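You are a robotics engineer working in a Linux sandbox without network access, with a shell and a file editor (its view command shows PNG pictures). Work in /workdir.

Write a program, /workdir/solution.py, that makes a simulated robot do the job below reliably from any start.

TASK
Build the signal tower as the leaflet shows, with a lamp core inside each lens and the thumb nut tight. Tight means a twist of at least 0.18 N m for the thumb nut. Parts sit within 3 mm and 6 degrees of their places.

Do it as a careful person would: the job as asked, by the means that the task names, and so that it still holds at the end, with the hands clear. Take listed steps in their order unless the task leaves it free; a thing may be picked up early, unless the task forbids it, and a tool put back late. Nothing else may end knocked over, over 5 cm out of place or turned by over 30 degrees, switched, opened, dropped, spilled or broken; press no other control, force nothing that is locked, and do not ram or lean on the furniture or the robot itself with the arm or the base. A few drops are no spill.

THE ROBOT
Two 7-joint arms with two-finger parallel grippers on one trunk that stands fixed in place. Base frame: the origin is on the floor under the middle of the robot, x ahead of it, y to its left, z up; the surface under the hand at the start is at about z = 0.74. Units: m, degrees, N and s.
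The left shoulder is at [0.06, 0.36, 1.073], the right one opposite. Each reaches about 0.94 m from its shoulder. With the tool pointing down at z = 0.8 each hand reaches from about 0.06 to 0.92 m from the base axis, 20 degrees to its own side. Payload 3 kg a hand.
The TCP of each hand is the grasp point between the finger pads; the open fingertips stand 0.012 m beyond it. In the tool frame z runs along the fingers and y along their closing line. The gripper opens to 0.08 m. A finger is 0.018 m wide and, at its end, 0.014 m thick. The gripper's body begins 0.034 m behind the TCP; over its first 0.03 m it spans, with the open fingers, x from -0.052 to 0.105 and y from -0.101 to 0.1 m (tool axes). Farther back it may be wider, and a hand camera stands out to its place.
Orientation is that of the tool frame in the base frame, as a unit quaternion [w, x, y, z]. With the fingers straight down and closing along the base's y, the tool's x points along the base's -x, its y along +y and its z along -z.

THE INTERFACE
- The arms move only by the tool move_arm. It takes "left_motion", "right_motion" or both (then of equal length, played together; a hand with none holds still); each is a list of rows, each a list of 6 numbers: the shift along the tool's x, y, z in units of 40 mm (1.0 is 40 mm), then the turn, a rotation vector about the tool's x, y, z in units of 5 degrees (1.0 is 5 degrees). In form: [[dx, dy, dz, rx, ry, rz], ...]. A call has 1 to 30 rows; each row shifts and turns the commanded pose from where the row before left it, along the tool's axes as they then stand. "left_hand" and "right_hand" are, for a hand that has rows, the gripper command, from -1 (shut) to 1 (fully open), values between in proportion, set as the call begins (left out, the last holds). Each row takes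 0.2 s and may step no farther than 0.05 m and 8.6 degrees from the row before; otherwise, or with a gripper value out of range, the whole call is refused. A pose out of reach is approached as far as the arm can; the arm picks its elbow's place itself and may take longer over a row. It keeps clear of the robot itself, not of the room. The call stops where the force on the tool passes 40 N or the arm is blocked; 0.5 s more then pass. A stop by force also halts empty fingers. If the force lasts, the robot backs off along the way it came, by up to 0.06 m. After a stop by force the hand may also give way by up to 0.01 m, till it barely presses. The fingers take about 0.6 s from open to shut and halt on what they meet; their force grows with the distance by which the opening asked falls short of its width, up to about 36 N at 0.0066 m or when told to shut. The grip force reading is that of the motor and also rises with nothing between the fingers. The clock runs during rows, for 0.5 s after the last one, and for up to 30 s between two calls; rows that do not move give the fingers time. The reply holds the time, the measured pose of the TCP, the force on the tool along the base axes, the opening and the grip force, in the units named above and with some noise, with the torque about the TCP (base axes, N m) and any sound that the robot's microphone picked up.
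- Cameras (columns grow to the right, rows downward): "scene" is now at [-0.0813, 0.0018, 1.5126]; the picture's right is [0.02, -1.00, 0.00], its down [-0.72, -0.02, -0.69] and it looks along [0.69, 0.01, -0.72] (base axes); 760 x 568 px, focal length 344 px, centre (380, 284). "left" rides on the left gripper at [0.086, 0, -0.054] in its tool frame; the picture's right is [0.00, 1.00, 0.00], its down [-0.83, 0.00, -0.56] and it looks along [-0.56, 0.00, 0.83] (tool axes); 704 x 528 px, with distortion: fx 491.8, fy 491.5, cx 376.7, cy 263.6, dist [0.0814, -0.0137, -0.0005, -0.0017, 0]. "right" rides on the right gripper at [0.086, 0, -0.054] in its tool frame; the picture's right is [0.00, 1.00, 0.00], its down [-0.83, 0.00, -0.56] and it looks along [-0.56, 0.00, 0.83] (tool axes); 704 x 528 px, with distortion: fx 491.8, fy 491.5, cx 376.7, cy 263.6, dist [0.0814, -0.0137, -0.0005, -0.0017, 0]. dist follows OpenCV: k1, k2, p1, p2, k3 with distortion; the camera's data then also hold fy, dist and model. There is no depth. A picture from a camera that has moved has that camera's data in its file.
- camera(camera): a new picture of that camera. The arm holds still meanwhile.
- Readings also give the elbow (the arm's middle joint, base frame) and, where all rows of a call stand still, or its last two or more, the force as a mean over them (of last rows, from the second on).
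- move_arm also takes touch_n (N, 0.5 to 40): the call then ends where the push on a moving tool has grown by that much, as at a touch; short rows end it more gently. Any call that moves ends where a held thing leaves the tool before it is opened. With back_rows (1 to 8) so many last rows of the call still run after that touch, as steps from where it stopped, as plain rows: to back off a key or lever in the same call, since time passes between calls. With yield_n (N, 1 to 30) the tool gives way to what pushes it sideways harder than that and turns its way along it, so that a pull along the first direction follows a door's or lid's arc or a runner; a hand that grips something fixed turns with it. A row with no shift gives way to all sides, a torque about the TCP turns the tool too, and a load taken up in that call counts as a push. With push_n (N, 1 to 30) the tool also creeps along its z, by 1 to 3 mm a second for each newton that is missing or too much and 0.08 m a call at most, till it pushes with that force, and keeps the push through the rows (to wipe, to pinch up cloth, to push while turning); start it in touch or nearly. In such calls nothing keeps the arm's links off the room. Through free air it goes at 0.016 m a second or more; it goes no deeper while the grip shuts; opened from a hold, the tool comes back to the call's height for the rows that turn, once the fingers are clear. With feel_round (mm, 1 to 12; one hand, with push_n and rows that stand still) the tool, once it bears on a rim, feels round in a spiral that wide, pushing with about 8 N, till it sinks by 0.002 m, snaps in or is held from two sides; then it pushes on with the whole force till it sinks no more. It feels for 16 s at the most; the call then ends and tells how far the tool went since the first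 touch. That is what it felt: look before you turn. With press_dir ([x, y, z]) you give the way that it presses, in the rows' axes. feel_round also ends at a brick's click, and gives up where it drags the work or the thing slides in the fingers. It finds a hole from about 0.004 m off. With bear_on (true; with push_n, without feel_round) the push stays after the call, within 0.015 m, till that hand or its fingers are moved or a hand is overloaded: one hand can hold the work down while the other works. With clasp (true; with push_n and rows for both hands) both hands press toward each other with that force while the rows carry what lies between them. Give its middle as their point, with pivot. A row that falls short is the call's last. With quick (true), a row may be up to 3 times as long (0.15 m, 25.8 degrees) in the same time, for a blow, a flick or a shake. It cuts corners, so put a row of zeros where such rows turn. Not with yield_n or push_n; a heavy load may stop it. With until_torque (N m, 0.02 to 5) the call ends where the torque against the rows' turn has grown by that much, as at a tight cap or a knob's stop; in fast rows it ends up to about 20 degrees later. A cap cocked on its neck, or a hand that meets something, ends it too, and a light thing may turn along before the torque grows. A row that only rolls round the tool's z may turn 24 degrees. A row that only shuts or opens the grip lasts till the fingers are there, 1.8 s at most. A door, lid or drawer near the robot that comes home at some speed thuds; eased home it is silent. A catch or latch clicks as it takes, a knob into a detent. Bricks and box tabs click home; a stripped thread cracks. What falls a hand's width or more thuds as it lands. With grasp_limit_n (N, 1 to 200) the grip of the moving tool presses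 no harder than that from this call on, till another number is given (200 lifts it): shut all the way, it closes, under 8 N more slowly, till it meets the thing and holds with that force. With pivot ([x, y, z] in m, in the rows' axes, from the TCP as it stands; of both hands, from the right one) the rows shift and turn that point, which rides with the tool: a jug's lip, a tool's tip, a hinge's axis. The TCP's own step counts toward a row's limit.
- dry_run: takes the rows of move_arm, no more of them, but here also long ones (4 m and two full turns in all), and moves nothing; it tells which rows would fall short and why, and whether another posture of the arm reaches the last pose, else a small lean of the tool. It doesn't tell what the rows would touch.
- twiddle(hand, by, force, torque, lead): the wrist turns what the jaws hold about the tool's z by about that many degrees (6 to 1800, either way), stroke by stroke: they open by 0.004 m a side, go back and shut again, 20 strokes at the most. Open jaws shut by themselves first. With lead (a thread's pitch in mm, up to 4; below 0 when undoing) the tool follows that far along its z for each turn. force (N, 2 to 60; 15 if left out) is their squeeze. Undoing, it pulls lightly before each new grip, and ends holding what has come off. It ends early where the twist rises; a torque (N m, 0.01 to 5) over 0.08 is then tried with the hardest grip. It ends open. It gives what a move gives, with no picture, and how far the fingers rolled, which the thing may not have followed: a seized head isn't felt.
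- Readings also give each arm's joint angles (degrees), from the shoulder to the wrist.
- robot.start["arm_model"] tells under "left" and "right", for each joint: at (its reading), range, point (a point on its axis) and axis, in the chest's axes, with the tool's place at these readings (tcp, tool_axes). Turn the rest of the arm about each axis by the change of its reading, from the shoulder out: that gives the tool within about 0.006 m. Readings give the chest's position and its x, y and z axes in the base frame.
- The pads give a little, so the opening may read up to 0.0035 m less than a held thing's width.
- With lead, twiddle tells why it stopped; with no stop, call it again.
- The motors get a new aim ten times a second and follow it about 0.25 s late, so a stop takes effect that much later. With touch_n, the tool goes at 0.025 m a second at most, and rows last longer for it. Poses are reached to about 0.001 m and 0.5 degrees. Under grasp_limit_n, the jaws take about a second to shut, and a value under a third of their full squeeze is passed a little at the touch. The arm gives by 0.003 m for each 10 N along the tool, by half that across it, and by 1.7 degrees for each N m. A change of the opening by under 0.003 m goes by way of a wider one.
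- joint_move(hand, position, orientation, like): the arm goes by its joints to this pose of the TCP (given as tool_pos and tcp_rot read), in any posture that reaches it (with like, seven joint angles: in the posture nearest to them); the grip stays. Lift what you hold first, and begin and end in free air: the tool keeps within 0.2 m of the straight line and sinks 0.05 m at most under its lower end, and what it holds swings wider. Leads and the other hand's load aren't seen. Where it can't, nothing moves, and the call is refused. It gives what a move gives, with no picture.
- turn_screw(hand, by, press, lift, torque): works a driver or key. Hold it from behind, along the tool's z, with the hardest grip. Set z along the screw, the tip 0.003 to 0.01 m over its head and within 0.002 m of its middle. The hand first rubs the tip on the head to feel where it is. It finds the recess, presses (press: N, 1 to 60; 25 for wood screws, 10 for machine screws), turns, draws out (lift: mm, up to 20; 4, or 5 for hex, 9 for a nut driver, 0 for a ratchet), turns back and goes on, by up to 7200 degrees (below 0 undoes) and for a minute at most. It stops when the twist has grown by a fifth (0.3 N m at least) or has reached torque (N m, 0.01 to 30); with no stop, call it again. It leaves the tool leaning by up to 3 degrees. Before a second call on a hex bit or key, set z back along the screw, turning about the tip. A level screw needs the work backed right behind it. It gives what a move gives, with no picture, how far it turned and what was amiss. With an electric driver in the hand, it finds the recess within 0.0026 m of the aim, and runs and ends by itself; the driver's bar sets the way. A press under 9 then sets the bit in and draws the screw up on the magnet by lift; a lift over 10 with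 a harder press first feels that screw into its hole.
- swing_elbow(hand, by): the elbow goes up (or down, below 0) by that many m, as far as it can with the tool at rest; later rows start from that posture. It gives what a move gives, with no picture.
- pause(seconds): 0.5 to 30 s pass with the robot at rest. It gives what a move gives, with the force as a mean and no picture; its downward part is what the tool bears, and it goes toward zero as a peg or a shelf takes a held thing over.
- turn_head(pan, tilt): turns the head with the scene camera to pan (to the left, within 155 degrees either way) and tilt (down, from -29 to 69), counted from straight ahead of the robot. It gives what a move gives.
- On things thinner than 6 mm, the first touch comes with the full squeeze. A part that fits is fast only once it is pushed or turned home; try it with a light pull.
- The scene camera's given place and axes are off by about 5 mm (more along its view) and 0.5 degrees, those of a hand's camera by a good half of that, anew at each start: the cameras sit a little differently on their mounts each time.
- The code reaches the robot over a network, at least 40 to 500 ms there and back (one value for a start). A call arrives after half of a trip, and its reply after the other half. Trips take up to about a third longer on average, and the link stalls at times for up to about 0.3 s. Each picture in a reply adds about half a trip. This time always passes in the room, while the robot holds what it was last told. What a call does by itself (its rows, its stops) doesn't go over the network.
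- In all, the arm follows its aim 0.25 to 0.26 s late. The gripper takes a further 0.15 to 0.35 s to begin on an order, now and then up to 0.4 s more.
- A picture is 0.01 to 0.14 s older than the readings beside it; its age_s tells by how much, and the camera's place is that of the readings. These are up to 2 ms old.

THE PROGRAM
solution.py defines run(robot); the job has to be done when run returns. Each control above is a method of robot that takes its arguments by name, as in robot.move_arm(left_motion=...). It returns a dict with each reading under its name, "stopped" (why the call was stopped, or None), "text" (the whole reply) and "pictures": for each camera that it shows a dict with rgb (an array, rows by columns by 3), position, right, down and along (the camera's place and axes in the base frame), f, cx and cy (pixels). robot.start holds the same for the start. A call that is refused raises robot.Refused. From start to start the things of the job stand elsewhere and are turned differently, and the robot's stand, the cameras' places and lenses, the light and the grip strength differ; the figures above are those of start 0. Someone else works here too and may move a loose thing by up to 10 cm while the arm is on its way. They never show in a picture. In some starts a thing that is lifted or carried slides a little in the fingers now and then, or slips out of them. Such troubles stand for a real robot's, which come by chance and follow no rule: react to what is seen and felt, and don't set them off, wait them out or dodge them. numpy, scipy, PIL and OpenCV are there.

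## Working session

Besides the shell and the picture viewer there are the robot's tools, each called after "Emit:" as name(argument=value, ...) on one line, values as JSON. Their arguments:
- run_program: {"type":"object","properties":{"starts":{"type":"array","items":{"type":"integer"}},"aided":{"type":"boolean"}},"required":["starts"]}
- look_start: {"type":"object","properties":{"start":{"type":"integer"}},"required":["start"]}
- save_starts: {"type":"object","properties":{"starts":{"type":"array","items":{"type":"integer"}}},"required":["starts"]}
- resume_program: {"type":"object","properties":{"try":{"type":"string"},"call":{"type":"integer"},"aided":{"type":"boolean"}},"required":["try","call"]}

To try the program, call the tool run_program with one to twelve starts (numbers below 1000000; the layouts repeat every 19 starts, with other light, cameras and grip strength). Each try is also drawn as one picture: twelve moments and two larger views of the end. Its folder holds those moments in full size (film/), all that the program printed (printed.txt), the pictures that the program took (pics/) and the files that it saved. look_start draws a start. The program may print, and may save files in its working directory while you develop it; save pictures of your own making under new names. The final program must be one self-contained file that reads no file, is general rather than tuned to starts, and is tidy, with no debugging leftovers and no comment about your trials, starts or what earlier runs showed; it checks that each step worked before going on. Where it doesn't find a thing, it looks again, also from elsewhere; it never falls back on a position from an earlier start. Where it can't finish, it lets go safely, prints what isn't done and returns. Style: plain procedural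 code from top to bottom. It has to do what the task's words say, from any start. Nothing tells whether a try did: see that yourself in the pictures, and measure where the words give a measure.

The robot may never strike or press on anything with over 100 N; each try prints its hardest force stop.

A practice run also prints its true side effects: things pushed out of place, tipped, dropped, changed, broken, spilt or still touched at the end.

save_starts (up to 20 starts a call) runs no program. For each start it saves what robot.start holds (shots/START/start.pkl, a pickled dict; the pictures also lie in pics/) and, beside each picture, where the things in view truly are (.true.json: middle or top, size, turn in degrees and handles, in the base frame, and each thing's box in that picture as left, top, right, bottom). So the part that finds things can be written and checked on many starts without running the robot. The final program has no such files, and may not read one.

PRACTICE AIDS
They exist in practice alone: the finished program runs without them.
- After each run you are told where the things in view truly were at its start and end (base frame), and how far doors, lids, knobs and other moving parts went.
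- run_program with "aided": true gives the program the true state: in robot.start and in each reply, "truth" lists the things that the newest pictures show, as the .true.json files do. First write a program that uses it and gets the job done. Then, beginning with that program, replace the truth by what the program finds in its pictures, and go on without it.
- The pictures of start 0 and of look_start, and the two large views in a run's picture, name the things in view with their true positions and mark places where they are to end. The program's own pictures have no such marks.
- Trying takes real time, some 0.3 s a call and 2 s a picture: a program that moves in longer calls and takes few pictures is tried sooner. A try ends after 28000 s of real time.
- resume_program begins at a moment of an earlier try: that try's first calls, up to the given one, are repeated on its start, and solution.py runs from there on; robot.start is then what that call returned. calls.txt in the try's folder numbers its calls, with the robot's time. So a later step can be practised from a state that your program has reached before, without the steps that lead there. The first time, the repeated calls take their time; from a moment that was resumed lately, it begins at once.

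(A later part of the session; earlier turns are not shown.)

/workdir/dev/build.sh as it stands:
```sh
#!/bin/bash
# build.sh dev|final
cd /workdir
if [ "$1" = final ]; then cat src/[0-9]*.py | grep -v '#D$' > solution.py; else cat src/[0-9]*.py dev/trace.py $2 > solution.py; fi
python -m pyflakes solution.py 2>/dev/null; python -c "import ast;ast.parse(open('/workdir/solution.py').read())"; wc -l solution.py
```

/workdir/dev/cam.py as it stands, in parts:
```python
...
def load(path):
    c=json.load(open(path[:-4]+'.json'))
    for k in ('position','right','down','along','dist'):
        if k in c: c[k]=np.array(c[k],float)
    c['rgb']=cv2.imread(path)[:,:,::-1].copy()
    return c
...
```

```bash
cd /workdir; cat src/35_plan.py
```

```text
# ---------------------------------------------------------------- choosing how to hold a part

def opening_for(name, aside=0.0):
    return min(0.08, size_of(name)[0] + 0.018 + 2 * abs(aside))


def lowest_grip(name, lean, roll=0):
    """How low over the table the tool can get."""
    up, boxes = tool_axes(0, lean, abs(roll))[2], hand_boxes(opening_for(name))
    depths = boxes[:, 3:] @ np.abs(up) - boxes[:, :3] @ up
    return max(depths[0] + 2.5, depths[1:].max() + 4) * MM


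def grip_height(name, lean, roll=0):
    """The tool's height that grips an upright part level with its top, or as low as the hand can get."""
    return max(min(size_of(name)[1], 0.024), lowest_grip(name, lean, roll))


def grip_pose(name, place, heading, lean, aside=0.0, roll=0):
    """The tool's pose for a grip. From aside, the shutting fingers draw the part to their middle."""
    offset = [-0.006 * (lean == LENS_LEAN), aside - 0.009 * np.sin(np.radians(roll)), grip_height(name, lean, roll)]
    return place + turn("z", heading) @ offset, tool_axes(heading, lean, roll)


def has_failed(job, hand, place, axes):
    """Whether much the same pose has run into something before."""
    return any(hand == other and np.linalg.norm(place - at) < 0.015 and np.trace(axes.T @ turned) > 2.9
               for other, at, turned in job["failed"])


def crossing_cost(job, hand, place):
    """What it counts against a hand that a place lies near the other hand."""
    return 1000 * max(0.0, 0.3 - np.linalg.norm((parking_place(job, other_hand(hand)) - place)[:2]))


def best_grip(job, hand, name, place, lean, cloud, limit=np.inf, styles=((0.0, 0),)):
    """The best way to hold a part at a place with this lean, or None if each costs more than limit.

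    Each style says how far aside of the part the tool is and by how much it is rolled."""
    options, near = [], around(cloud, place + 0.05 * UP, 0.19)
    easiest = bearing(job, hand, place) + (lean <= 20) * (135 if hand == "left" else 225)
    across = crossing_cost(job, hand, place)
    for heading, (aside, roll) in product(range(0, 360, 10), styles):
        cost = across + 0.1 * abs(wrapped(heading - easiest)) + 25 * (aside != 0) + 70 * (roll != 0)
        pose = grip_pose(name, place, heading, lean, aside, roll)
        if cost < limit and in_reach(job, hand, *pose) and not has_failed(job, hand, *pose):
            room = hand_clearance(near, *pose, opening_for(name, aside))
            if room > 0.004:
                options.append((cost + crowding(room), heading, aside, roll))
    best = None
    for cost, heading, aside, roll in sorted(options):
        pose = grip_pose(name, place, heading, lean, aside, roll)
        if cost < limit:
            cost += stance(job, hand, cloud, *pose)[0]
        if cost < limit:
            best, limit = {"cost": cost, "hand": hand, "name": name, "pose": pose, "heading": heading, "lean": lean,
                           "aside": aside, "roll": roll}, cost
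    return best


def leans_for(name):
    """The leans at which a part can be put on the rod."""
    if name.endswith("lens"):
        return (LENS_LEAN,)
    return (0,) if name == "thumb nut" else (0, 15, -15, 30, 45)


def plan_direct(job, part, name):
    """The best way to take a part to the rod in one go, or None."""
    best, cloud, beside_rod = None, obstacles(job, but=part), obstacles(job, but=part, tower=False)
    seat = next(seat for kind, seat in STEPS[job["step"]:] if kind == name)
    goal = job["tower"] + UP * (seat if name.endswith("lens") else max(seat, ROD_TOP - 0.055))
    for lean, hand in product(leans_for(name), HANDS):
        cost = (abs(lean) * 1.2 * (lean != LENS_LEAN) + 10 * (hand not in job["out"])
                + 40 * np.linalg.norm(part["place"] - shoulder_of(job, hand)))
        limit = (best["cost"] if best else np.inf) - cost
        grip = limit > 0 and best_grip(job, hand, name, part["place"], lean, cloud, limit)
        end = grip and best_grip(job, hand, name, goal, lean, beside_rod, limit - grip["cost"])
        if end:
            best = {**grip, "cost": cost + grip["cost"] + end["cost"], "part": part, "goal heading": end["heading"]}
    return best


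def any_grip(job, part, name, limit=np.inf):
    """The best of all grips on a part, whether or not it serves at the rod, or None."""
    best, cloud, (width, height) = None, obstacles(job, but=part), size_of(name)
    spare = (0.08 - width) / 2 - 0.004
    for lean, hand in product((0, 10, -10, 20, -20, 30, -30, 45, LENS_LEAN), HANDS):
        cost = 80 + 0.6 * abs(lean)
        styles = [(aside, roll) for aside, roll in ((0.0, 0), (spare, 0), (-spare, 0), (0.0, 24), (0.0, -24))
                  if grip_height(name, lean, roll) < height + 0.005 and (width < 0.03 or not roll)]
        grip = best_grip(job, hand, name, part["place"], lean, cloud, limit - cost, styles)
        if grip:
            limit = cost + grip["cost"]
            best = {**grip, "cost": limit, "part": part}
    return best


def free_spots(job, cloud):
    """Some roomy spots on the table near the tower, the best first."""
    spots, chosen = job["spots"][::13], []
    room = cKDTree(cloud[:, :2]).query(spots[:, :2])[0].clip(max=0.15)
    merit = room - 0.25 * np.linalg.norm(spots - (job["tower"] - [0.08, 0, 0]), axis=1)
    for _ in range(12):
        chosen.append(spots[merit.argmax()])
        merit[np.linalg.norm(spots - chosen[-1], axis=1) < 0.05] = -np.inf
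    return chosen


def stack_height(step):
    return max([0.04] + [seat + size_of(name)[1] for name, seat in STEPS[:step]])


def last_step(name):
    return max(step for step, (kind, _) in enumerate(STEPS) if kind == name)


def at_its_turn(job, part, name):
    """The job as it will stand, at the latest, when this part is needed."""
    step = last_step(name)
    others = [other for other in job["loose"] if other is not part and last_step(other["name"]) > step]
    return {**job, "step": step, "stack": stack_height(step), "loose": others + [part], "leaflet": job["leaflet home"]}


def plan_detour(job, part, name, limit=np.inf):
    """A way to move a part to a free spot from which it can later go to the rod in one go, or None."""
    grip = any_grip(job, part, name, limit)
    cloud = obstacles({**job, "leaflet": job["leaflet"] + job["leaflet home"]}, but=part)
    for spot in free_spots(job, cloud) if grip else []:
        moved = {**part, "place": spot}
        others = [other for other in job["loose"] if other is not part]
        end = best_grip(job, grip["hand"], name, spot, grip["lean"], cloud, EASY, [(0.0, grip["roll"] / 2)])
        onward = end and plan_direct(at_its_turn({**job, "loose": others}, moved, name), moved, name)
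        if onward and onward["cost"] < EASY:
            return {**grip, "goal heading": end["heading"], "spot": spot}
    return None


def leaflet_push(job, shift):
    """The hand, and its first and last pose, to slide the leaflet to its left by shift; None if no hand can."""
    (place, axes), side, height = job["leaflet"][0], -np.sign(shift), 0.16
    touch = place + axes @ [height / LEAFLET_SLOPE - 0.005, side * (LEAFLET[1] / 2 + 0.0135), height]
    poses = [(touch + along * axes[:, 1], axes @ tool_axes(180, -30)) for along in (0.018 * side, shift)]
    cloud = obstacles({**job, "leaflet": []})
    room = min(hand_clearance(cloud, *pose, 0.0) for pose in poses)
    for hand in HANDS[::int(side)]:
        if room > 0.01 and all(stance(job, hand, cloud, *pose)[0] < EASY for pose in poses):
            return hand, *poses
    return None


def plan_clearing(job, part, name, limit):
    """A plan to slide the leaflet away from a part that it hems in, or None."""
    for (place, axes), (home, _) in zip(job["leaflet"], job["leaflet home"]):
        along = (part["place"] - home) @ axes[:, 1]
        shift = -0.1 * np.sign(along) - (place - home) @ axes[:, 1]
        slid = {**job, "leaflet": [(place + shift * axes[:, 1], axes)]}
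        blocked = under_leaflet(slid, job["surroundings"], -0.012).any() or any(
            under_leaflet(slid, other["place"], size_of(other["name"])[0] / 2 + 0.004) for other in job["loose"])
        useful = abs(along) > 0.12 and abs(shift) > 0.02
        if useful and not blocked and leaflet_push(job, shift) and leaflet_push(slid, -shift):
            grip = any_grip(slid, part, name, limit - 120)
            return grip and {**grip, "cost": grip["cost"] + 120, "slide": shift}
    return None


def cost_of(plan):
    return plan["cost"] if plan else np.inf


def plan_part(job, part, name):
    """The best of the direct way, a detour and making room first, or None."""
    plan = plan_direct(job, part, name)
    if cost_of(plan) > EASY:
        plan = plan_detour(job, part, name, cost_of(plan) - 50) or plan
    if cost_of(plan) > EASY:
        plan = plan_clearing(job, part, name, cost_of(plan)) or plan
    return plan


def plan_ahead(job):
    """A plan for a part that is easier to get at now than it will be at its turn, or None."""
    for part in job["loose"]:
        name = part["name"]
        if not part["known"] or part["tilt"] or part.get("handy") or last_step(name) <= job["step"]:
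            continue
        later = cost_of(plan_part(at_its_turn(job, part, name), part, name))
        part["handy"] = later < EASY
        if not part["handy"]:
            plan = plan_part(job, part, name) if name == STEPS[job["step"]][0] else plan_detour(job, part, name)
            if cost_of(plan) < later - 50:
                return plan
    return None


def candidates(job, name):
    """The upright loose parts that are most likely of this kind, and those that may be."""
    parts = [part for part in job["loose"]
             if part["scores"].get(name, 0) > max(part["scores"].values()) - 0.25 and not part["tilt"]]
    sure = [part["name"] == name and part["known"] for part in parts]
    return [[part for part, flag in zip(parts, sure) if flag == wanted] for wanted in (True, False)]


def plan_for(job, parts, name):
    """The best plan to bring one of these parts nearer to the rod, or None."""
    direct = min((plan_direct(job, part, name) for part in parts), key=cost_of, default=None)
    if cost_of(direct) < EASY:
        return direct
    return min((plan_part(job, part, name) for part in parts), key=cost_of, default=None)


def pose_cost(job, hand, cloud, pose, opening):
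    room = hand_clearance(around(cloud, pose[0], 0.22), *pose, opening) if in_reach(job, hand, *pose) else 0.0
    if room < 0.004 or has_failed(job, hand, *pose):
        return np.inf
    return crowding(room) + stance(job, hand, cloud, *pose)[0] + crossing_cost(job, hand, pose[0])


def fallen_grip(job, part, righting):
    """The best grip on a fallen part, or None. For righting it, the camera has to be toward its top."""
    name, cloud, best = part["name"], obstacles(job, but=part), None
    stride = 20 if part["tilt"] == 180 else 90 if not righting else 360 if name in ONE_WAY_UP else 180
    leans = (RIGHTING_LEAN,) if righting else (0, 15, -15, 30, -30, 45)
    for hand, angle, lean in product(HANDS, range(0, 360, stride), leans):
        heading, by_ends = part["heading"] + angle, part["tilt"] == 90 and angle % 180 == 90
        place, axes = grip_pose(name, part["place"], heading, lean)
        if part["tilt"] == 90:
            place = part["place"] + turn("z", heading) @ [0.008 * righting, 0, size_of(name)[0] / 2 + 0.0065]
        cost = pose_cost(job, hand, cloud, (place, axes), opening_for(name)) + 30 * by_ends
        if cost < cost_of(best):
            best = {"cost": cost, "hand": hand, "name": name, "pose": (place, axes), "heading": heading, "lean": lean,
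                    "aside": 0.0, "roll": 0, "part": part, "angle": angle, "by ends": by_ends}
    return best


def plan_righting(job):
    """A plan to turn a fallen part toward upright, or else to move it to where that can be done, or None."""
    for part, righting in product([part for part in job["loose"] if part["tilt"]], (True, False)):
        name, grip, cloud = part["name"], fallen_grip(job, part, righting), obstacles(job, but=part)
        for spot, heading in product(free_spots(job, cloud) if grip else [], range(0, 360, 30)):
            lean, moved = grip["lean"], {**part, "place": spot, "heading": heading - grip["angle"]}
            if righting:
                lean = 78 if name in DISCS else 50
                moved.update(tilt=0 if name in DISCS else part["tilt"] - 90, heading=heading)
            release = spot + UP * lowest_grip(name, lean), tool_axes(heading, lean)
            after = {**job, "loose": [moved if other is part else other for other in job["loose"]]}
            if pose_cost(job, grip["hand"], cloud, release, 0.08) < 80 and (
                    not moved["tilt"] or cost_of(fallen_grip(after, moved, True)) < 120):
                return {**grip, "release": release}
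    return None


def plan_unblocking(job, name):
    """A plan to move away a neighbour that keeps the hands from a part of this kind, or None."""
    for part in [part for part in known_parts(job) if part["name"] == name]:
        near = [other for other in known_parts(job) if other is not part and not other["tilt"]
                and np.linalg.norm(other["place"] - part["place"]) < 0.14]
        near.sort(key=lambda other: np.linalg.norm(other["place"] - part["place"]))
        for gone in [[other] for other in near] + [near] * (len(near) > 1):
            freed = {**job, "loose": [other for other in job["loose"] if all(other is not one for one in gone)]}
            if fallen_grip(freed, part, False) if part["tilt"] else plan_part(freed, part, name):
                plan = next(filter(None, (plan_detour(job, other, other["name"]) for other in gone)), None)
                if plan:
                    return plan
    return None
```

```bash
cd /workdir; cat src/20_vision.py
```

```text
# ---------------------------------------------------------------- pictures

def turn(axis, degrees):
    cos, sin = np.cos(np.radians(degrees)), np.sin(np.radians(degrees))
    return np.array({"x": [[1, 0, 0], [0, cos, -sin], [0, sin, cos]], "y": [[cos, 0, sin], [0, 1, 0], [-sin, 0, cos]],
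                     "z": [[cos, -sin, 0], [sin, cos, 0], [0, 0, 1]]}[axis])


def wrapped(degrees):
    return (degrees + 180) % 360 - 180


def upright(place):
    return np.array(place, float), np.eye(3)


def size_of(name):
    """A part's width and height."""
    return np.max(SHAPES[name]["outline"], axis=0) * [2 * MM, MM]


def new_part(name, place, score=1.0, tilt=0, heading=0.0):
    """A loose part over a place on the table. A tilt of 90 lays it down with its top toward heading."""
    return {"name": name, "place": place, "scores": {name: score}, "tilt": tilt, "heading": heading, "known": True}


def resting_pose(part):
    """The middle of a loose part's underside, and its axes."""
    (width, height), axes = size_of(part["name"]), turn("z", part["heading"]) @ turn("y", part["tilt"])
    return part["place"] + UP * (width if part["tilt"] == 90 else height) / 2 - axes[:, 2] * height / 2, axes


def colour_masks(rgb):
    """One mask for each colour of the job, from a picture that is balanced on the table."""
    hsv = cv2.cvtColor(cv2.GaussianBlur(rgb, (0, 0), 0.8), cv2.COLOR_RGB2HSV)
    hue, sat, val = hsv[..., 0], hsv[..., 1], hsv[..., 2]
    blue = (hue > 185) & (hue < 240)
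    masks = {"table": blue & (sat > 0.17) & (sat < 0.55) & (val > 62),
             "green": (hue > 90) & (hue < 175) & (sat > 0.35),
             "amber": (hue > 16) & (hue < 62) & (sat > 0.38),
             "red": ((hue > 325) | (hue < 14)) & (sat > 0.35),
             "white": (sat < 0.17) & (val > 135),
             "grey": (sat < 0.15) & (val > 80) & (val < 175),
             "black": ((sat < 0.17) & (val < 105)) | ((sat < 0.4) & (val < 55))}
    return {name: mask.astype(np.float32) for name, mask in masks.items()}


def remount(view, mount):
    """The view as it is with the camera shifted and turned on its mount."""
    at, axes = view["given"]
    return {**view, "at": at + axes @ mount[:3], "axes": axes @ Rotation.from_rotvec(mount[3:]).as_matrix()}


def make_view(picture, mount):
    rgb = picture["rgb"].astype(np.float32)
    blue = (rgb[..., 2] > 1.15 * rgb[..., 0]) & (rgb[..., 2] > 1.04 * rgb[..., 1]) & (rgb[..., 2] > 60)
    if blue.mean() > 0.03:
        rgb *= (TABLE_BLUE / np.median(rgb[blue], axis=0)).astype(np.float32)
    at = np.array(picture["position"], float)
    axes = Rotation.from_matrix(np.array([picture["right"], picture["down"], picture["along"]]).T).as_matrix()
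    tool = axes @ CAMERA_AXES.T
    view = {"rgb": rgb, "masks": colour_masks(rgb), "given": (at, axes), "tool": (at - tool @ CAMERA_AT, tool),
            "focal": np.array([picture["f"], picture.get("fy", picture["f"])]),
            "centre": np.array([picture["cx"], picture["cy"]]), "dist": picture.get("dist", np.zeros(5))}
    return remount(view, mount)


def project(view, points):
    local = (points - view["at"]) @ view["axes"]
    depth = np.maximum(local[..., 2], 1e-3)
    x, y = np.clip(local[..., 0] / depth, -1.5, 1.5), np.clip(local[..., 1] / depth, -1.5, 1.5)
    k1, k2, p1, p2, k3 = view["dist"]
    r2 = x * x + y * y
    gain = 1 + r2 * (k1 + r2 * (k2 + r2 * k3))
    bent = np.stack([x * gain + 2 * p1 * x * y + p2 * (r2 + 2 * x * x),
                     y * gain + p1 * (r2 + 2 * y * y) + 2 * p2 * x * y], axis=-1)
    return bent * view["focal"] + view["centre"]


def sample(image, pixels):
    """The image at a 2-d array of pixel places; zero outside."""
    pixels = pixels.astype(np.float32)
    return cv2.remap(image, pixels[..., 0], pixels[..., 1], cv2.INTER_LINEAR)


def in_picture(view, pixels, margin=4):
    size = np.array(view["rgb"].shape[1::-1])
    return np.all((pixels > margin) & (pixels < size - 1 - margin), axis=-1)


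# ---------------------------------------------------------------- fitting shapes to edges

def circle(radius, height, count):
    angle = np.arange(count) * 2 * np.pi / count
    return np.stack([radius * np.cos(angle), radius * np.sin(angle), np.full(count, height)], axis=1) * MM


def normals_of(start, end):
    step = end - start
    return np.stack([step[:, 1], -step[:, 0]], axis=1) / np.maximum(np.linalg.norm(step, axis=1), 1e-9)[:, None]


def outline_points(view, circles, pose, count=72):
    """Points of a round body that lie on its outline in the picture, and the outward normals there."""
    points = np.concatenate([circle(radius, height, 96) for radius, height in circles])
    pixels = project(view, pose[0] + points @ pose[1].T)
    hull = cv2.convexHull(pixels.astype(np.float32), clockwise=False, returnPoints=False).ravel()
    after = np.roll(hull, -1)
    ends = np.concatenate([[0], np.cumsum(np.linalg.norm(pixels[after] - pixels[hull], axis=1))])
    where = np.interp((np.arange(count) + 0.5) * ends[-1] / count, ends, np.arange(len(ends)))
    side = np.minimum(where.astype(int), len(hull) - 1)
    share = (where - side)[:, None]
    first, second = hull[side], after[side]
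    return points[first] * (1 - share) + points[second] * share, normals_of(pixels[first], pixels[second])


def covered(view, pixels, circles, pose):
    """Which pixels lie on a round body or close beside it."""
    points, normals = outline_points(view, circles, pose)
    limits = np.sum(project(view, pose[0] + points @ pose[1].T) * normals, axis=1)
    return np.all(pixels @ normals.T < limits + 4, axis=-1)


def mark_points(view, points, pose):
    """The points of a circle, and its normals in the picture."""
    pixels = project(view, pose[0] + points @ pose[1].T)
    return points, normals_of(np.roll(pixels, 1, axis=0), np.roll(pixels, -1, axis=0))


def find_edges(view, pixels, normals, reach, colour=None):
    """The best edge along each normal within reach pixels, and its strength.

    With a colour, edges that have it on the inside and not on the outside are preferred."""
    steps = np.arange(-np.ceil(reach) - 3, np.ceil(reach) + 3.01, 0.5)
    lines = pixels[:, None] + steps[None, :, None] * normals[:, None]
    slope = 2 * np.linalg.norm(gaussian_filter1d(sample(view["rgb"], lines), 1.5, axis=1, order=1), axis=2)
    merit = np.sqrt(slope) * np.exp(-0.5 * (steps / reach) ** 2) * in_picture(view, lines)
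    if colour:
        member = sample(view["masks"][colour], lines)
        merit *= (0.4 + np.roll(member, 5, axis=1)) * (1.4 - np.roll(member, -5, axis=1))
    merit *= (slope >= np.roll(slope, 1, axis=1)) & (slope >= np.roll(slope, -1, axis=1))
    rows, best = np.arange(len(pixels)), merit[:, 6:-6].argmax(axis=1) + 6
    before, peak, after = (slope[rows, best + shift] for shift in (-1, 0, 1))
    offset = steps[best] + np.clip(0.25 * (before - after) / np.minimum(before - 2 * peak + after, -1e-6), -0.5, 0.5)
    return pixels + offset[:, None] * normals, peak * (merit[rows, best] > 0)


def match(view, pose, points, normals, reach, colour=None):
    """Pairs points of a body with edges in the picture."""
    edges, strength = find_edges(view, project(view, pose[0] + points @ pose[1].T), normals, reach, colour)
    return {"points": points, "normals": normals, "edges": edges, "weight": np.clip((strength - 1.5) / 4, 0, 1)}


def misfit(view, pose, pairs):
    pixels = project(view, pose[0] + pairs["points"] @ pose[1].T)
    return np.sum((pixels - pairs["edges"]) * pairs["normals"], axis=1)


def agreement(view, pose, pairs, within=1.2):
    """The share of the points in the picture that lie on a clear edge."""
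    shown = in_picture(view, project(view, pose[0] + pairs["points"] @ pose[1].T))
    good = (np.abs(misfit(view, pose, pairs)) < within) & (pairs["weight"] > 0.3) & shown
    return good.sum() / max(shown.sum(), 0.6 * len(shown))


def solve(errors_at, weights, values, scale):
    """One robust least-squares step for values that are counted in units of their prior spread."""
    errors = errors_at(values)
    slopes = np.stack([(errors_at(values + nudge) - errors) / 0.01 for nudge in np.eye(len(values)) * 0.01], axis=1)
    step = np.zeros(len(values))
    for _ in range(8):
        weighted = slopes.T * (weights / (1 + ((errors + slopes @ step) / scale) ** 2))
        step = -np.linalg.solve(weighted @ slopes + np.eye(len(values)), weighted @ errors + values)
    return values + step


def shifted(pose, change):
    return pose[0] + change[:3], Rotation.from_rotvec(change[3:6]).as_matrix() @ pose[1]


def match_shape(view, shape, pose, reach):
    if (view["at"] - pose[0]) @ pose[1][:, 2] < 0:
        shape = {**shape, "marks": shape["under"], "creases": []}
    pairs = [match(view, pose, *outline_points(view, shape["outline"], pose), reach, shape["colour"])]
    for radius, height in shape["marks"]:
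        points = circle(radius, height, 48 if radius > 10 else 20)
        pairs.append(match(view, pose, *mark_points(view, points, pose), min(reach, 5)))
    for radius, height in shape["creases"]:
        points, normals = mark_points(view, circle(radius, height, 60), pose)
        near = np.argsort(points @ pose[1].T @ (pose[0] - view["at"]))[:18]
        pairs.append(match(view, pose, points[near], normals[near], min(reach, 3)))
    for radius, height in shape.get("bore", []):
        points, normals = mark_points(view, circle(radius, height, 60), pose)
        far = np.argsort(points @ pose[1].T @ (view["at"] - pose[0]))[:24]
        pairs.append(match(view, pose, points[far], normals[far], reach))
    return pairs


def fit_shape(views, shape, pose, freedom, reach):
    """Fits a part's pose (middle of its underside, axes) to the views, starting within reach (m).

    Each row of freedom is one way in which the pose may change (shift, turn in radians), as long
    as it is likely to. Returns the pose and a score from 0 to 1 for how well it then agrees."""
    values = np.zeros(len(freedom))
    pixels = reach * views[0]["focal"][0] / np.linalg.norm(pose[0] - views[0]["at"])
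    for window in np.geomspace(max(pixels, 3.0), 1.5, 3 if pixels < 6 else 5):
        now = shifted(pose, values @ freedom)
        found = [(view, pairs) for view in views for pairs in match_shape(view, shape, now, window)]
        weights = np.concatenate([pairs["weight"] for _, pairs in found])

        def errors_at(x):
            trial = shifted(pose, x @ freedom)
            return np.concatenate([misfit(view, trial, pairs) for view, pairs in found])
        values = solve(errors_at, weights, values, max(0.5, window / 4))
    now = shifted(pose, values @ freedom)
    scores = [[agreement(view, now, pairs) for pairs in match_shape(view, shape, now, 2.5)] for view in views]
    return now, float(np.mean([np.average(shares, weights=[0.65, 0.25, 0.1][:len(shares)]) for shares in scores]))


def best_fit(views, shape, starts, freedom):
    """The best of the fits from several starting poses."""
    return max((fit_shape(views, shape, start, freedom, 0.003) for start in starts), key=lambda fit: fit[1])


def freedom_of(flat, height, tilt=0.0):
    """The freedom to shift sideways, to rise and to tip."""
    return np.diag([flat, flat, height, np.radians(tilt), np.radians(tilt), 0.0])[:5 if tilt else 3]


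# ---------------------------------------------------------------- finding parts on the table

def flat_grid(low, high, step, height):
    x, y = np.meshgrid(np.arange(low[0], high[0], step), np.arange(low[1], high[1], step), indexing="ij")
    return np.stack([x, y, np.full_like(x, height)], axis=-1)


def ring_kernel(inner, outer):
    steps = np.arange(-np.ceil(outer), np.ceil(outer) + 1)
    distance = np.hypot(*np.meshgrid(steps, steps))
    kernel = np.clip(outer + 0.5 - distance, 0, 1) * np.clip(distance - inner + 0.5, 0, 1)
    return (kernel / kernel.sum()).astype(np.float32)


def colour_share(view, name, points):
    """The share of the points that the view shows in this part's colour."""
    return float(sample(view["masks"][SHAPES[name]["colour"]], project(view, points)[None]).mean())


def colour_contrast(view, name, pose):
    """How much of the part's top has its colour, and how much of the band round its outline has."""
    shape = SHAPES[name]
    inner, outer, height = shape["face"]
    face = np.concatenate([circle(radius, height, 24) for radius in np.linspace(inner, outer, 4)[1:3]])
    band, _ = outline_points(view, [(radius + 4, level) for radius, level in shape["outline"]], pose)
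    return [colour_share(view, name, pose[0] + points @ pose[1].T) for points in (face, band)]


def detect(view, name, table_z, low, high):
    """Upright parts of one kind between the corners low and high, as (score, place), best first."""
    shape, step = SHAPES[name], 2.5
    inner, outer, height = shape["face"]
    grid = flat_grid(np.array(low) - 0.06, np.array(high) + 0.06, step * MM, table_z + height * MM)
    pixels = project(view, grid)
    own, table = sample(view["masks"][shape["colour"]], pixels), sample(view["masks"]["table"], pixels)
    beside = ring_kernel((outer + 4) / step, (outer + 12) / step)
    fill = cv2.filter2D(own, -1, ring_kernel(inner / step, outer / step))
    merit = (fill - 0.7 * cv2.filter2D(own, -1, beside)) * (cv2.filter2D(table, -1, beside) > 0.2)
    inside = np.all((grid[..., :2] >= low) & (grid[..., :2] <= high), axis=-1)
    peaks = np.argwhere((merit == maximum_filter(merit, int(outer / step) + 3)) & (merit > 0.4) & inside)
    found = []
    for row, column in sorted(peaks, key=lambda peak: -merit[tuple(peak)])[:8]:
        start = np.array([*grid[row, column, :2], table_z])
        if colour_contrast(view, name, upright(start))[1] > 0.6:
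            continue
        pose, score = fit_shape([view], shape, upright(start), freedom_of(0.01, 0.002), 0.005)
        face, band = colour_contrast(view, name, pose)
        score *= min(1.0, face / 0.8) * min(1.0, 1.3 - band)
        if score > 0.45 and all(np.linalg.norm(pose[0] - place) > 0.012 for _, place in found):
            found.append((score, pose[0]))
    return sorted(found, key=lambda item: -item[0])


def patches(views, name, table_z, low, high):
    """The middles of lone patches of a part's colour and roughly its size, however it lies."""
    (width, height), step = size_of(name), 0.002
    grid = flat_grid(low, high, step, table_z + min(width, height) / 2)
    pixels = [project(view, grid) for view in views]
    shown = np.maximum(1, np.sum([in_picture(view, at) for view, at in zip(views, pixels)], axis=0))
    own, table = (sum(sample(view["masks"][colour], at) for view, at in zip(views, pixels)) / shown
                  for colour in (SHAPES[name]["colour"], "table"))
    table = cv2.filter2D(table, -1, ring_kernel(width / step, 1.3 * width / step))
    mask = cv2.morphologyEx((own > 0.45).astype(np.uint8), cv2.MORPH_CLOSE, np.ones((3, 3)))
    _, _, stats, middles = cv2.connectedComponentsWithStats(mask)
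    return [np.append(grid[row, column, :2], table_z)
            for area, (column, row) in zip(stats[1:, cv2.CC_STAT_AREA] * step ** 2, middles[1:].round().astype(int))
            if 0.3 * width * height < area < 2.5 * width ** 2 and table[row, column] > 0.4]


def best_silhouette(views, part):
    """The pose near a resting part's own at which its outline best divides it from the table."""
    (at, axes), merit = resting_pose(part), 0.0
    shifts = flat_grid((-0.012, -0.012), (0.012, 0.012), 0.0012, 0).reshape(-1, 1, 3)
    for view in views:
        points, normals = outline_points(view, SHAPES[part["name"]]["outline"], (at, axes), 36)
        pixels, table = project(view, at + points @ axes.T + shifts), view["masks"]["table"]
        merit += sum(np.sign(step) * sample(table, pixels + step * normals) for step in (-6, -3, 3, 6)).mean(axis=1)
    return at + shifts[merit.argmax(), 0], axes


def spigot_agrees(views, pose):
    """Whether the buzzer's end that is best in view has the dark spigot just if the pose makes it the underside."""
    rise, view = max((((view["at"] - pose[0]) @ pose[1][:, 2], view) for view in views), key=lambda item: abs(item[0]))
    rings = circle(12, 0 if rise < 0 else 24.6, 24), circle(23.3, 3 if rise < 0 else 24.6, 24)
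    middle, rim = (np.median(sample(view["rgb"], project(view, pose[0] + ring @ pose[1].T)[None])) for ring in rings)
    return (middle < 0.75 * rim) == (rise < 0)


def fit_resting(views, name, place):
    """The part of this kind near a place, upright, on its head or on its side, whichever fits the views best."""
    ways = [(0, 0)] + [(180, 0)] * (name in ONE_WAY_UP)
    ways += [(90, heading) for heading in range(0, 360 if name in ONE_WAY_UP else 180, 12) if name not in DISCS]
    freedom, found = np.diag([0.004, 0.004, 0.0005, 0, 0, 0.15])[[0, 1, 2, 5]], []
    for tilt, heading in ways:
        start = best_silhouette(views, new_part(name, place, 0, tilt, heading))
        (at, axes), score = fit_shape(views, SHAPES[name], start, freedom[:3 + (tilt == 90)], 0.003)
        score -= 0.3 * (name == "buzzer" and not spigot_agrees(views, (at, axes)))
        middle = np.append((at + axes[:, 2] * size_of(name)[1] / 2)[:2], place[2])
        found.append(new_part(name, middle, score, tilt, np.degrees(np.arctan2(axes[1, 2], axes[0, 2]))))
    trace(None, "resting " + name, {"fits": sorted([(round(p["scores"][name], 2), p["tilt"], int(p["heading"])) for p in found])[::-1][:5]})  #D
    return max(found, key=lambda part: part["scores"][name])
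```

```bash
cd /workdir; ls shots | head -30; python3 - <<'E'
import json,glob,numpy as np
for s in range(19):
    fs=glob.glob(f'shots/{s}/**/*scene*.true.json',recursive=True)
    if not fs: print(s,'none'); continue
    d=json.load(open(fs[0]))
    things=d if isinstance(d,list) else d.get('things',d)
    if s==0: print(json.dumps(things)[:800])
    break
E
```

```text
0
1
10
11
12
13
14
15
16
17
18
19
2
20
21
22
23
24
25
26
27
28
29
3
30
31
32
33
34
35
[{"name": "lamp core", "centre": [0.744, -0.081, 0.752], "size": [0.022, 0.022, 0.023], "yaw": -97.0, "tilt": 0, "foot_top_z": [0.74, 0.763], "box": [408, 256, 415, 266]}, {"name": "green lens", "centre": [0.742, -0.179, 0.755], "size": [0.05, 0.05, 0.03], "yaw": -166.0, "tilt": 0, "foot_top_z": [0.74, 0.77], "box": [433, 253, 450, 270]}, {"name": "divider disc", "centre": [0.516, -0.022, 0.747], "size": [0.051, 0.051, 0.014], "yaw": 69.0, "tilt": 0, "foot_top_z": [0.74, 0.754], "box": [384, 310, 402, 326]}, {"name": "lamp core", "centre": [0.683, 0.151, 0.752], "size": [0.022, 0.022, 0.023], "yaw": -84.0, "tilt": 0, "foot_top_z": [0.74, 0.763], "box": [334, 268, 341, 278]}, {"name": "orange lens", "centre": [0.6, 0.247, 0.755], "size": [0.05, 0.05, 0.03], "yaw": 71.0, "tilt": 0, "foot_top
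```

```bash
cd /workdir; python3 - <<'E'
import json,glob,numpy as np
for s in range(19):
    fs=glob.glob(f'shots/{s}/**/*scene*.true.json',recursive=True)
    d=json.load(open(fs[0]))
    base=[t for t in d if 'base' in t['name']]
    b=np.array(base[0]['centre'][:2]) if base else None
    parts=[t for t in d if any(k in t['name'] for k in ('core','lens','divider','buzzer','cover','nut'))]
    others=[t for t in d if t not in parts and t not in base]
    print(s,b, 'max part', max(round(np.linalg.norm(np.array(t['centre'][:2])-b),3) for t in parts), [(t['name'],round(np.linalg.norm(np.array(t['centre'][:2])-b),2)) for t in others])
E
```

```text
Traceback (most recent call last):
  File "<stdin>", line 5, in <module>
TypeError: string indices must be integers, not 'str'
```

```bash
cd /workdir; python3 - <<'E'
import json,glob,numpy as np
for s in range(19):
    fs=glob.glob(f'shots/{s}/**/*scene*.true.json',recursive=True)
    d=json.load(open(fs[0]))
    if isinstance(d,dict): d=d.get('things')
    base=[t for t in d if 'base' in t['name']]
    b=np.array(base[0]['centre'][:2]) if base else None
    parts=[t for t in d if any(k in t['name'] for k in ('core','lens','divider','buzzer','cover','nut'))]
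    others=[t for t in d if t not in parts and t not in base]
    print(s,b, 'max part', max(round(np.linalg.norm(np.array(t['centre'][:2])-b),3) for t in parts), [(t['name'],round(float(np.linalg.norm(np.array(t['centre'][:2])-b)),2)) for t in others])
E
```

```text
Traceback (most recent call last):
  File "<stdin>", line 10, in <module>
  File "<stdin>", line 10, in <genexpr>
TypeError: unsupported operand type(s) for -: 'float' and 'NoneType'
```

```bash
cd /workdir; python3 - <<'E'
import json,glob,numpy as np
for s in range(19):
    fs=glob.glob(f'shots/{s}/**/*scene*.true.json',recursive=True)
    d=json.load(open(fs[0]))
    if isinstance(d,dict): d=d.get('things')
    if s==0: print([t['name'] for t in d])
    xy={0:(.65,.075),1:(.75,.125),2:(.65,-.025),3:(.70,.075),4:(.70,.125),5:(.65,.025),6:(.65,.125),7:(.65,.075),8:(.65,.175),9:(.70,.125),10:(.65,-.025),11:(.70,.175),12:(.65,-.125),13:(.65,.125),14:(.70,.125),15:(.65,.075),16:(.65,.075),17:(.65,.125),18:(.645,.125)}
    b=np.array(xy[s])
    d=[t for t in d if 'centre' in t]
    parts=[t for t in d if any(k in t['name'] for k in ('core','lens','divider','buzzer','cover','nut'))]
    others=[t for t in d if t not in parts]
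    print(s,b, 'max part', max(round(np.linalg.norm(np.array(t['centre'][:2])-b),3) for t in parts), [(t['name'],round(float(np.linalg.norm(np.array(t['centre'][:2])-b)),2)) for t in others])
E
```

```text
['lamp core', 'green lens', 'divider disc', 'lamp core', 'orange lens', 'divider disc', 'lamp core', 'red lens', 'buzzer', 'top cover', 'thumb nut', 'black plug', 'black lead', 'black plug', 'leaflet']
0 [0.65  0.075] max part 0.325 [('black plug', 0.39), ('black lead', 0.43), ('black plug', 0.45), ('leaflet', 0.22)]
1 [0.75  0.125] max part 0.267 []
2 [ 0.65  -0.025] max part 0.331 []
3 [0.7   0.075] max part 0.326 [('leaflet', 0.22)]
4 [0.7   0.125] max part 0.331 [('black lead', 0.43), ('black plug', 0.39)]
5 [0.65  0.025] max part 0.343 [('black lead', 0.43), ('black plug', 0.39)]
6 [0.65  0.125] max part 0.325 []
7 [0.65  0.075] max part 0.36 [('leaflet', 0.21)]
8 [0.65  0.175] max part 0.339 [('black lead', 0.43)]
9 [0.7   0.125] max part 0.307 [('black lead', 0.43), ('black plug', 0.39)]
10 [ 0.65  -0.025] max part 0.339 [('black plug', 0.39), ('black lead', 0.43), ('black plug', 0.45), ('leaflet', 0.23), ('white plug', 0.5)]
11 [0.7   0.175] max part 0.283 [('black lead', 0.43), ('black plug', 0.39), ('black plug', 0.45)]
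12 [ 0.65  -0.125] max part 0.329 [('black plug', 0.39), ('black plug', 0.45), ('black lead', 0.43), ('white plug', 0.5)]
13 [0.65  0.125] max part 0.307 [('leaflet', 0.22), ('black lead', 0.43)]
14 [0.7   0.125] max part 0.344 []
15 [0.65  0.075] max part 0.353 [('black lead', 0.43), ('black plug', 0.39), ('black plug', 0.45)]
16 [0.65  0.075] max part 0.329 [('black lead', 0.43), ('black plug', 0.39), ('black plug', 0.45), ('white plug', 0.5), ('white lead', 0.53)]
17 [0.65  0.125] max part 0.386 []
18 [0.645 0.125] max part 0.354 [('black plug', 0.39), ('leaflet', 0.23)]
```

```bash
cd /workdir; dev/build.sh dev; timeout 550 python3 dev/t_mock.py 4 0.2 2>&1 | tail -20 | cut -c1-200
```

```text
1788 solution.py
  File "/workdir/dev/_all.py", line 1720, in build
    add_part(job, name, seat)
    ~~~~~~~~^^^^^^^^^^^^^^^^^
  File "/workdir/dev/_all.py", line 1696, in add_part
    blame(trouble)  #D
    ~~~~~^^^^^^^^^
  File "<string>", line 59, in blame
  File "/workdir/dev/_all.py", line 1693, in add_part
    if try_again(job, name, seat, attempt - 1) if attempt else place_part(job, name, seat, fetch(job, name)):
       ~~~~~~~~~^^^^^^^^^^^^^^^^^^^^^^^^^^^^^^
  File "/workdir/dev/_all.py", line 1674, in try_again
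    on_tower, home = inspect(job, name, seat) if job["begun"] else (False, False)
                     ~~~~~~~^^^^^^^^^^^^^^^^^
  File "/workdir/dev/_all.py", line 1548, in inspect
    shares = [colour_share(view, name, body_points(home, width, height)) for view in views]
              ~~~~~~~~~~~~^^^^^^^^^^^^^^^^^^^^^^^^^^^^^^^^^^^^^^^^^^^^^^
  File "/workdir/dev/_all.py", line 320, in colour_share
    return float(sample(view["masks"][SHAPES[name]["colour"]], project(view, points)[None]).mean())
                        ~~~~^^^^^^^^^
KeyError: 'masks'
```

```bash
cd /workdir; cat dev/t_mock.py
```

```text
exec(open('/workdir/dev/lib.py').read())
import random
class Mock:
    class Refused(Exception): pass
    def __init__(s,job):
        s.job=job; s.q={h:posture(job,h,np.array([0.5,0.3*k,1.1]),tool_axes(180,0)) for h,k in zip(HANDS,(1,-1))}
        s.p={h:forward(job,h,s.q[h])[:2] for h in HANDS}; s.gap={h:0.08 for h in HANDS}; s.n=0; s.width=0; s.worst=1
    def read(s):
        r={'stopped':None,'text':'','time':s.n}; s.n+=1
        for h in HANDS:
            x,y,z,w=Rotation.from_matrix(s.p[h][1]).as_quat()
            r.update({h+'_tool_pos':s.p[h][0].tolist(),h+'_tcp_rot':[w,x,y,z],h+'_finger_gap':s.gap[h],h+'_grasp_force':0,h+'_joint angles':s.q[h].tolist(),h+'_torque':[0,0,0.3]})
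        return r
    def move_arm(s,**k):
        for h in HANDS:
            if h+'_hand' in k: s.gap[h]=max((k[h+'_hand']+1)*0.04,s.width if 'grasp_limit_n' in k else 0)
            for row in k.get(h+'_motion',[]):
                assert np.linalg.norm(row[:3])*0.04<=0.05 and (np.linalg.norm(row[3:])*5<=8.6 or not any(row[:5]))
                p,R=s.p[h]; s.p[h]=p+R@np.array(row[:3])*0.04,R@Rotation.from_rotvec(np.radians(np.array(row[3:])*5)).as_matrix()
                q=inverse(s.job,h,*s.p[h],s.q[h])
                if q is None: print('   no ik',h,s.p[h][0])
                else: s.q[h]=q
        return s.read()
    def joint_move(s,hand,position,orientation,like): s.q[hand]=np.array(like); print('   joint_move'); return s.read()
    def twiddle(s,**k): return s.read()
def checkpoint(j,i): print('step',i,j['robot'].n)
def trace(j,w,d):
    if w.startswith('plan'): print('  ',w,{k:(np.round(v,2) if not isinstance(v,str) else v) for k,v in d.items() if k not in ('part','pose','release')})
def look(job,hand): return {'tool':tool_pose(job,hand)}
def last_look(job,hand,part,name): job['robot'].width=size_of(name)[0]; return np.zeros(3)
def measure_held(job,view): return random.random()>FAIL
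def sight_rod(job,hand,view,hiding=()): return job['foot'][hand]
def fit_on_rod(views,name,home): return upright(home+[0.004*(random.random()<FAIL and name.endswith('lens')),0,0]),0.9
def look_around(job,attempt=0): clear_hands(job); print('   look around')
FAIL=float(sys.argv[2]); random.seed(1)
old=loadjob(f'/tmp/job_{sys.argv[1]}.pkl')
job={**old,'step':0,'leaflet home':old['leaflet'],'out':set(),'held':None}; job['robot']=Mock(job); job['now']=job['robot'].read()
finish(job); print(job['step'],leaflet_offset(job))
```

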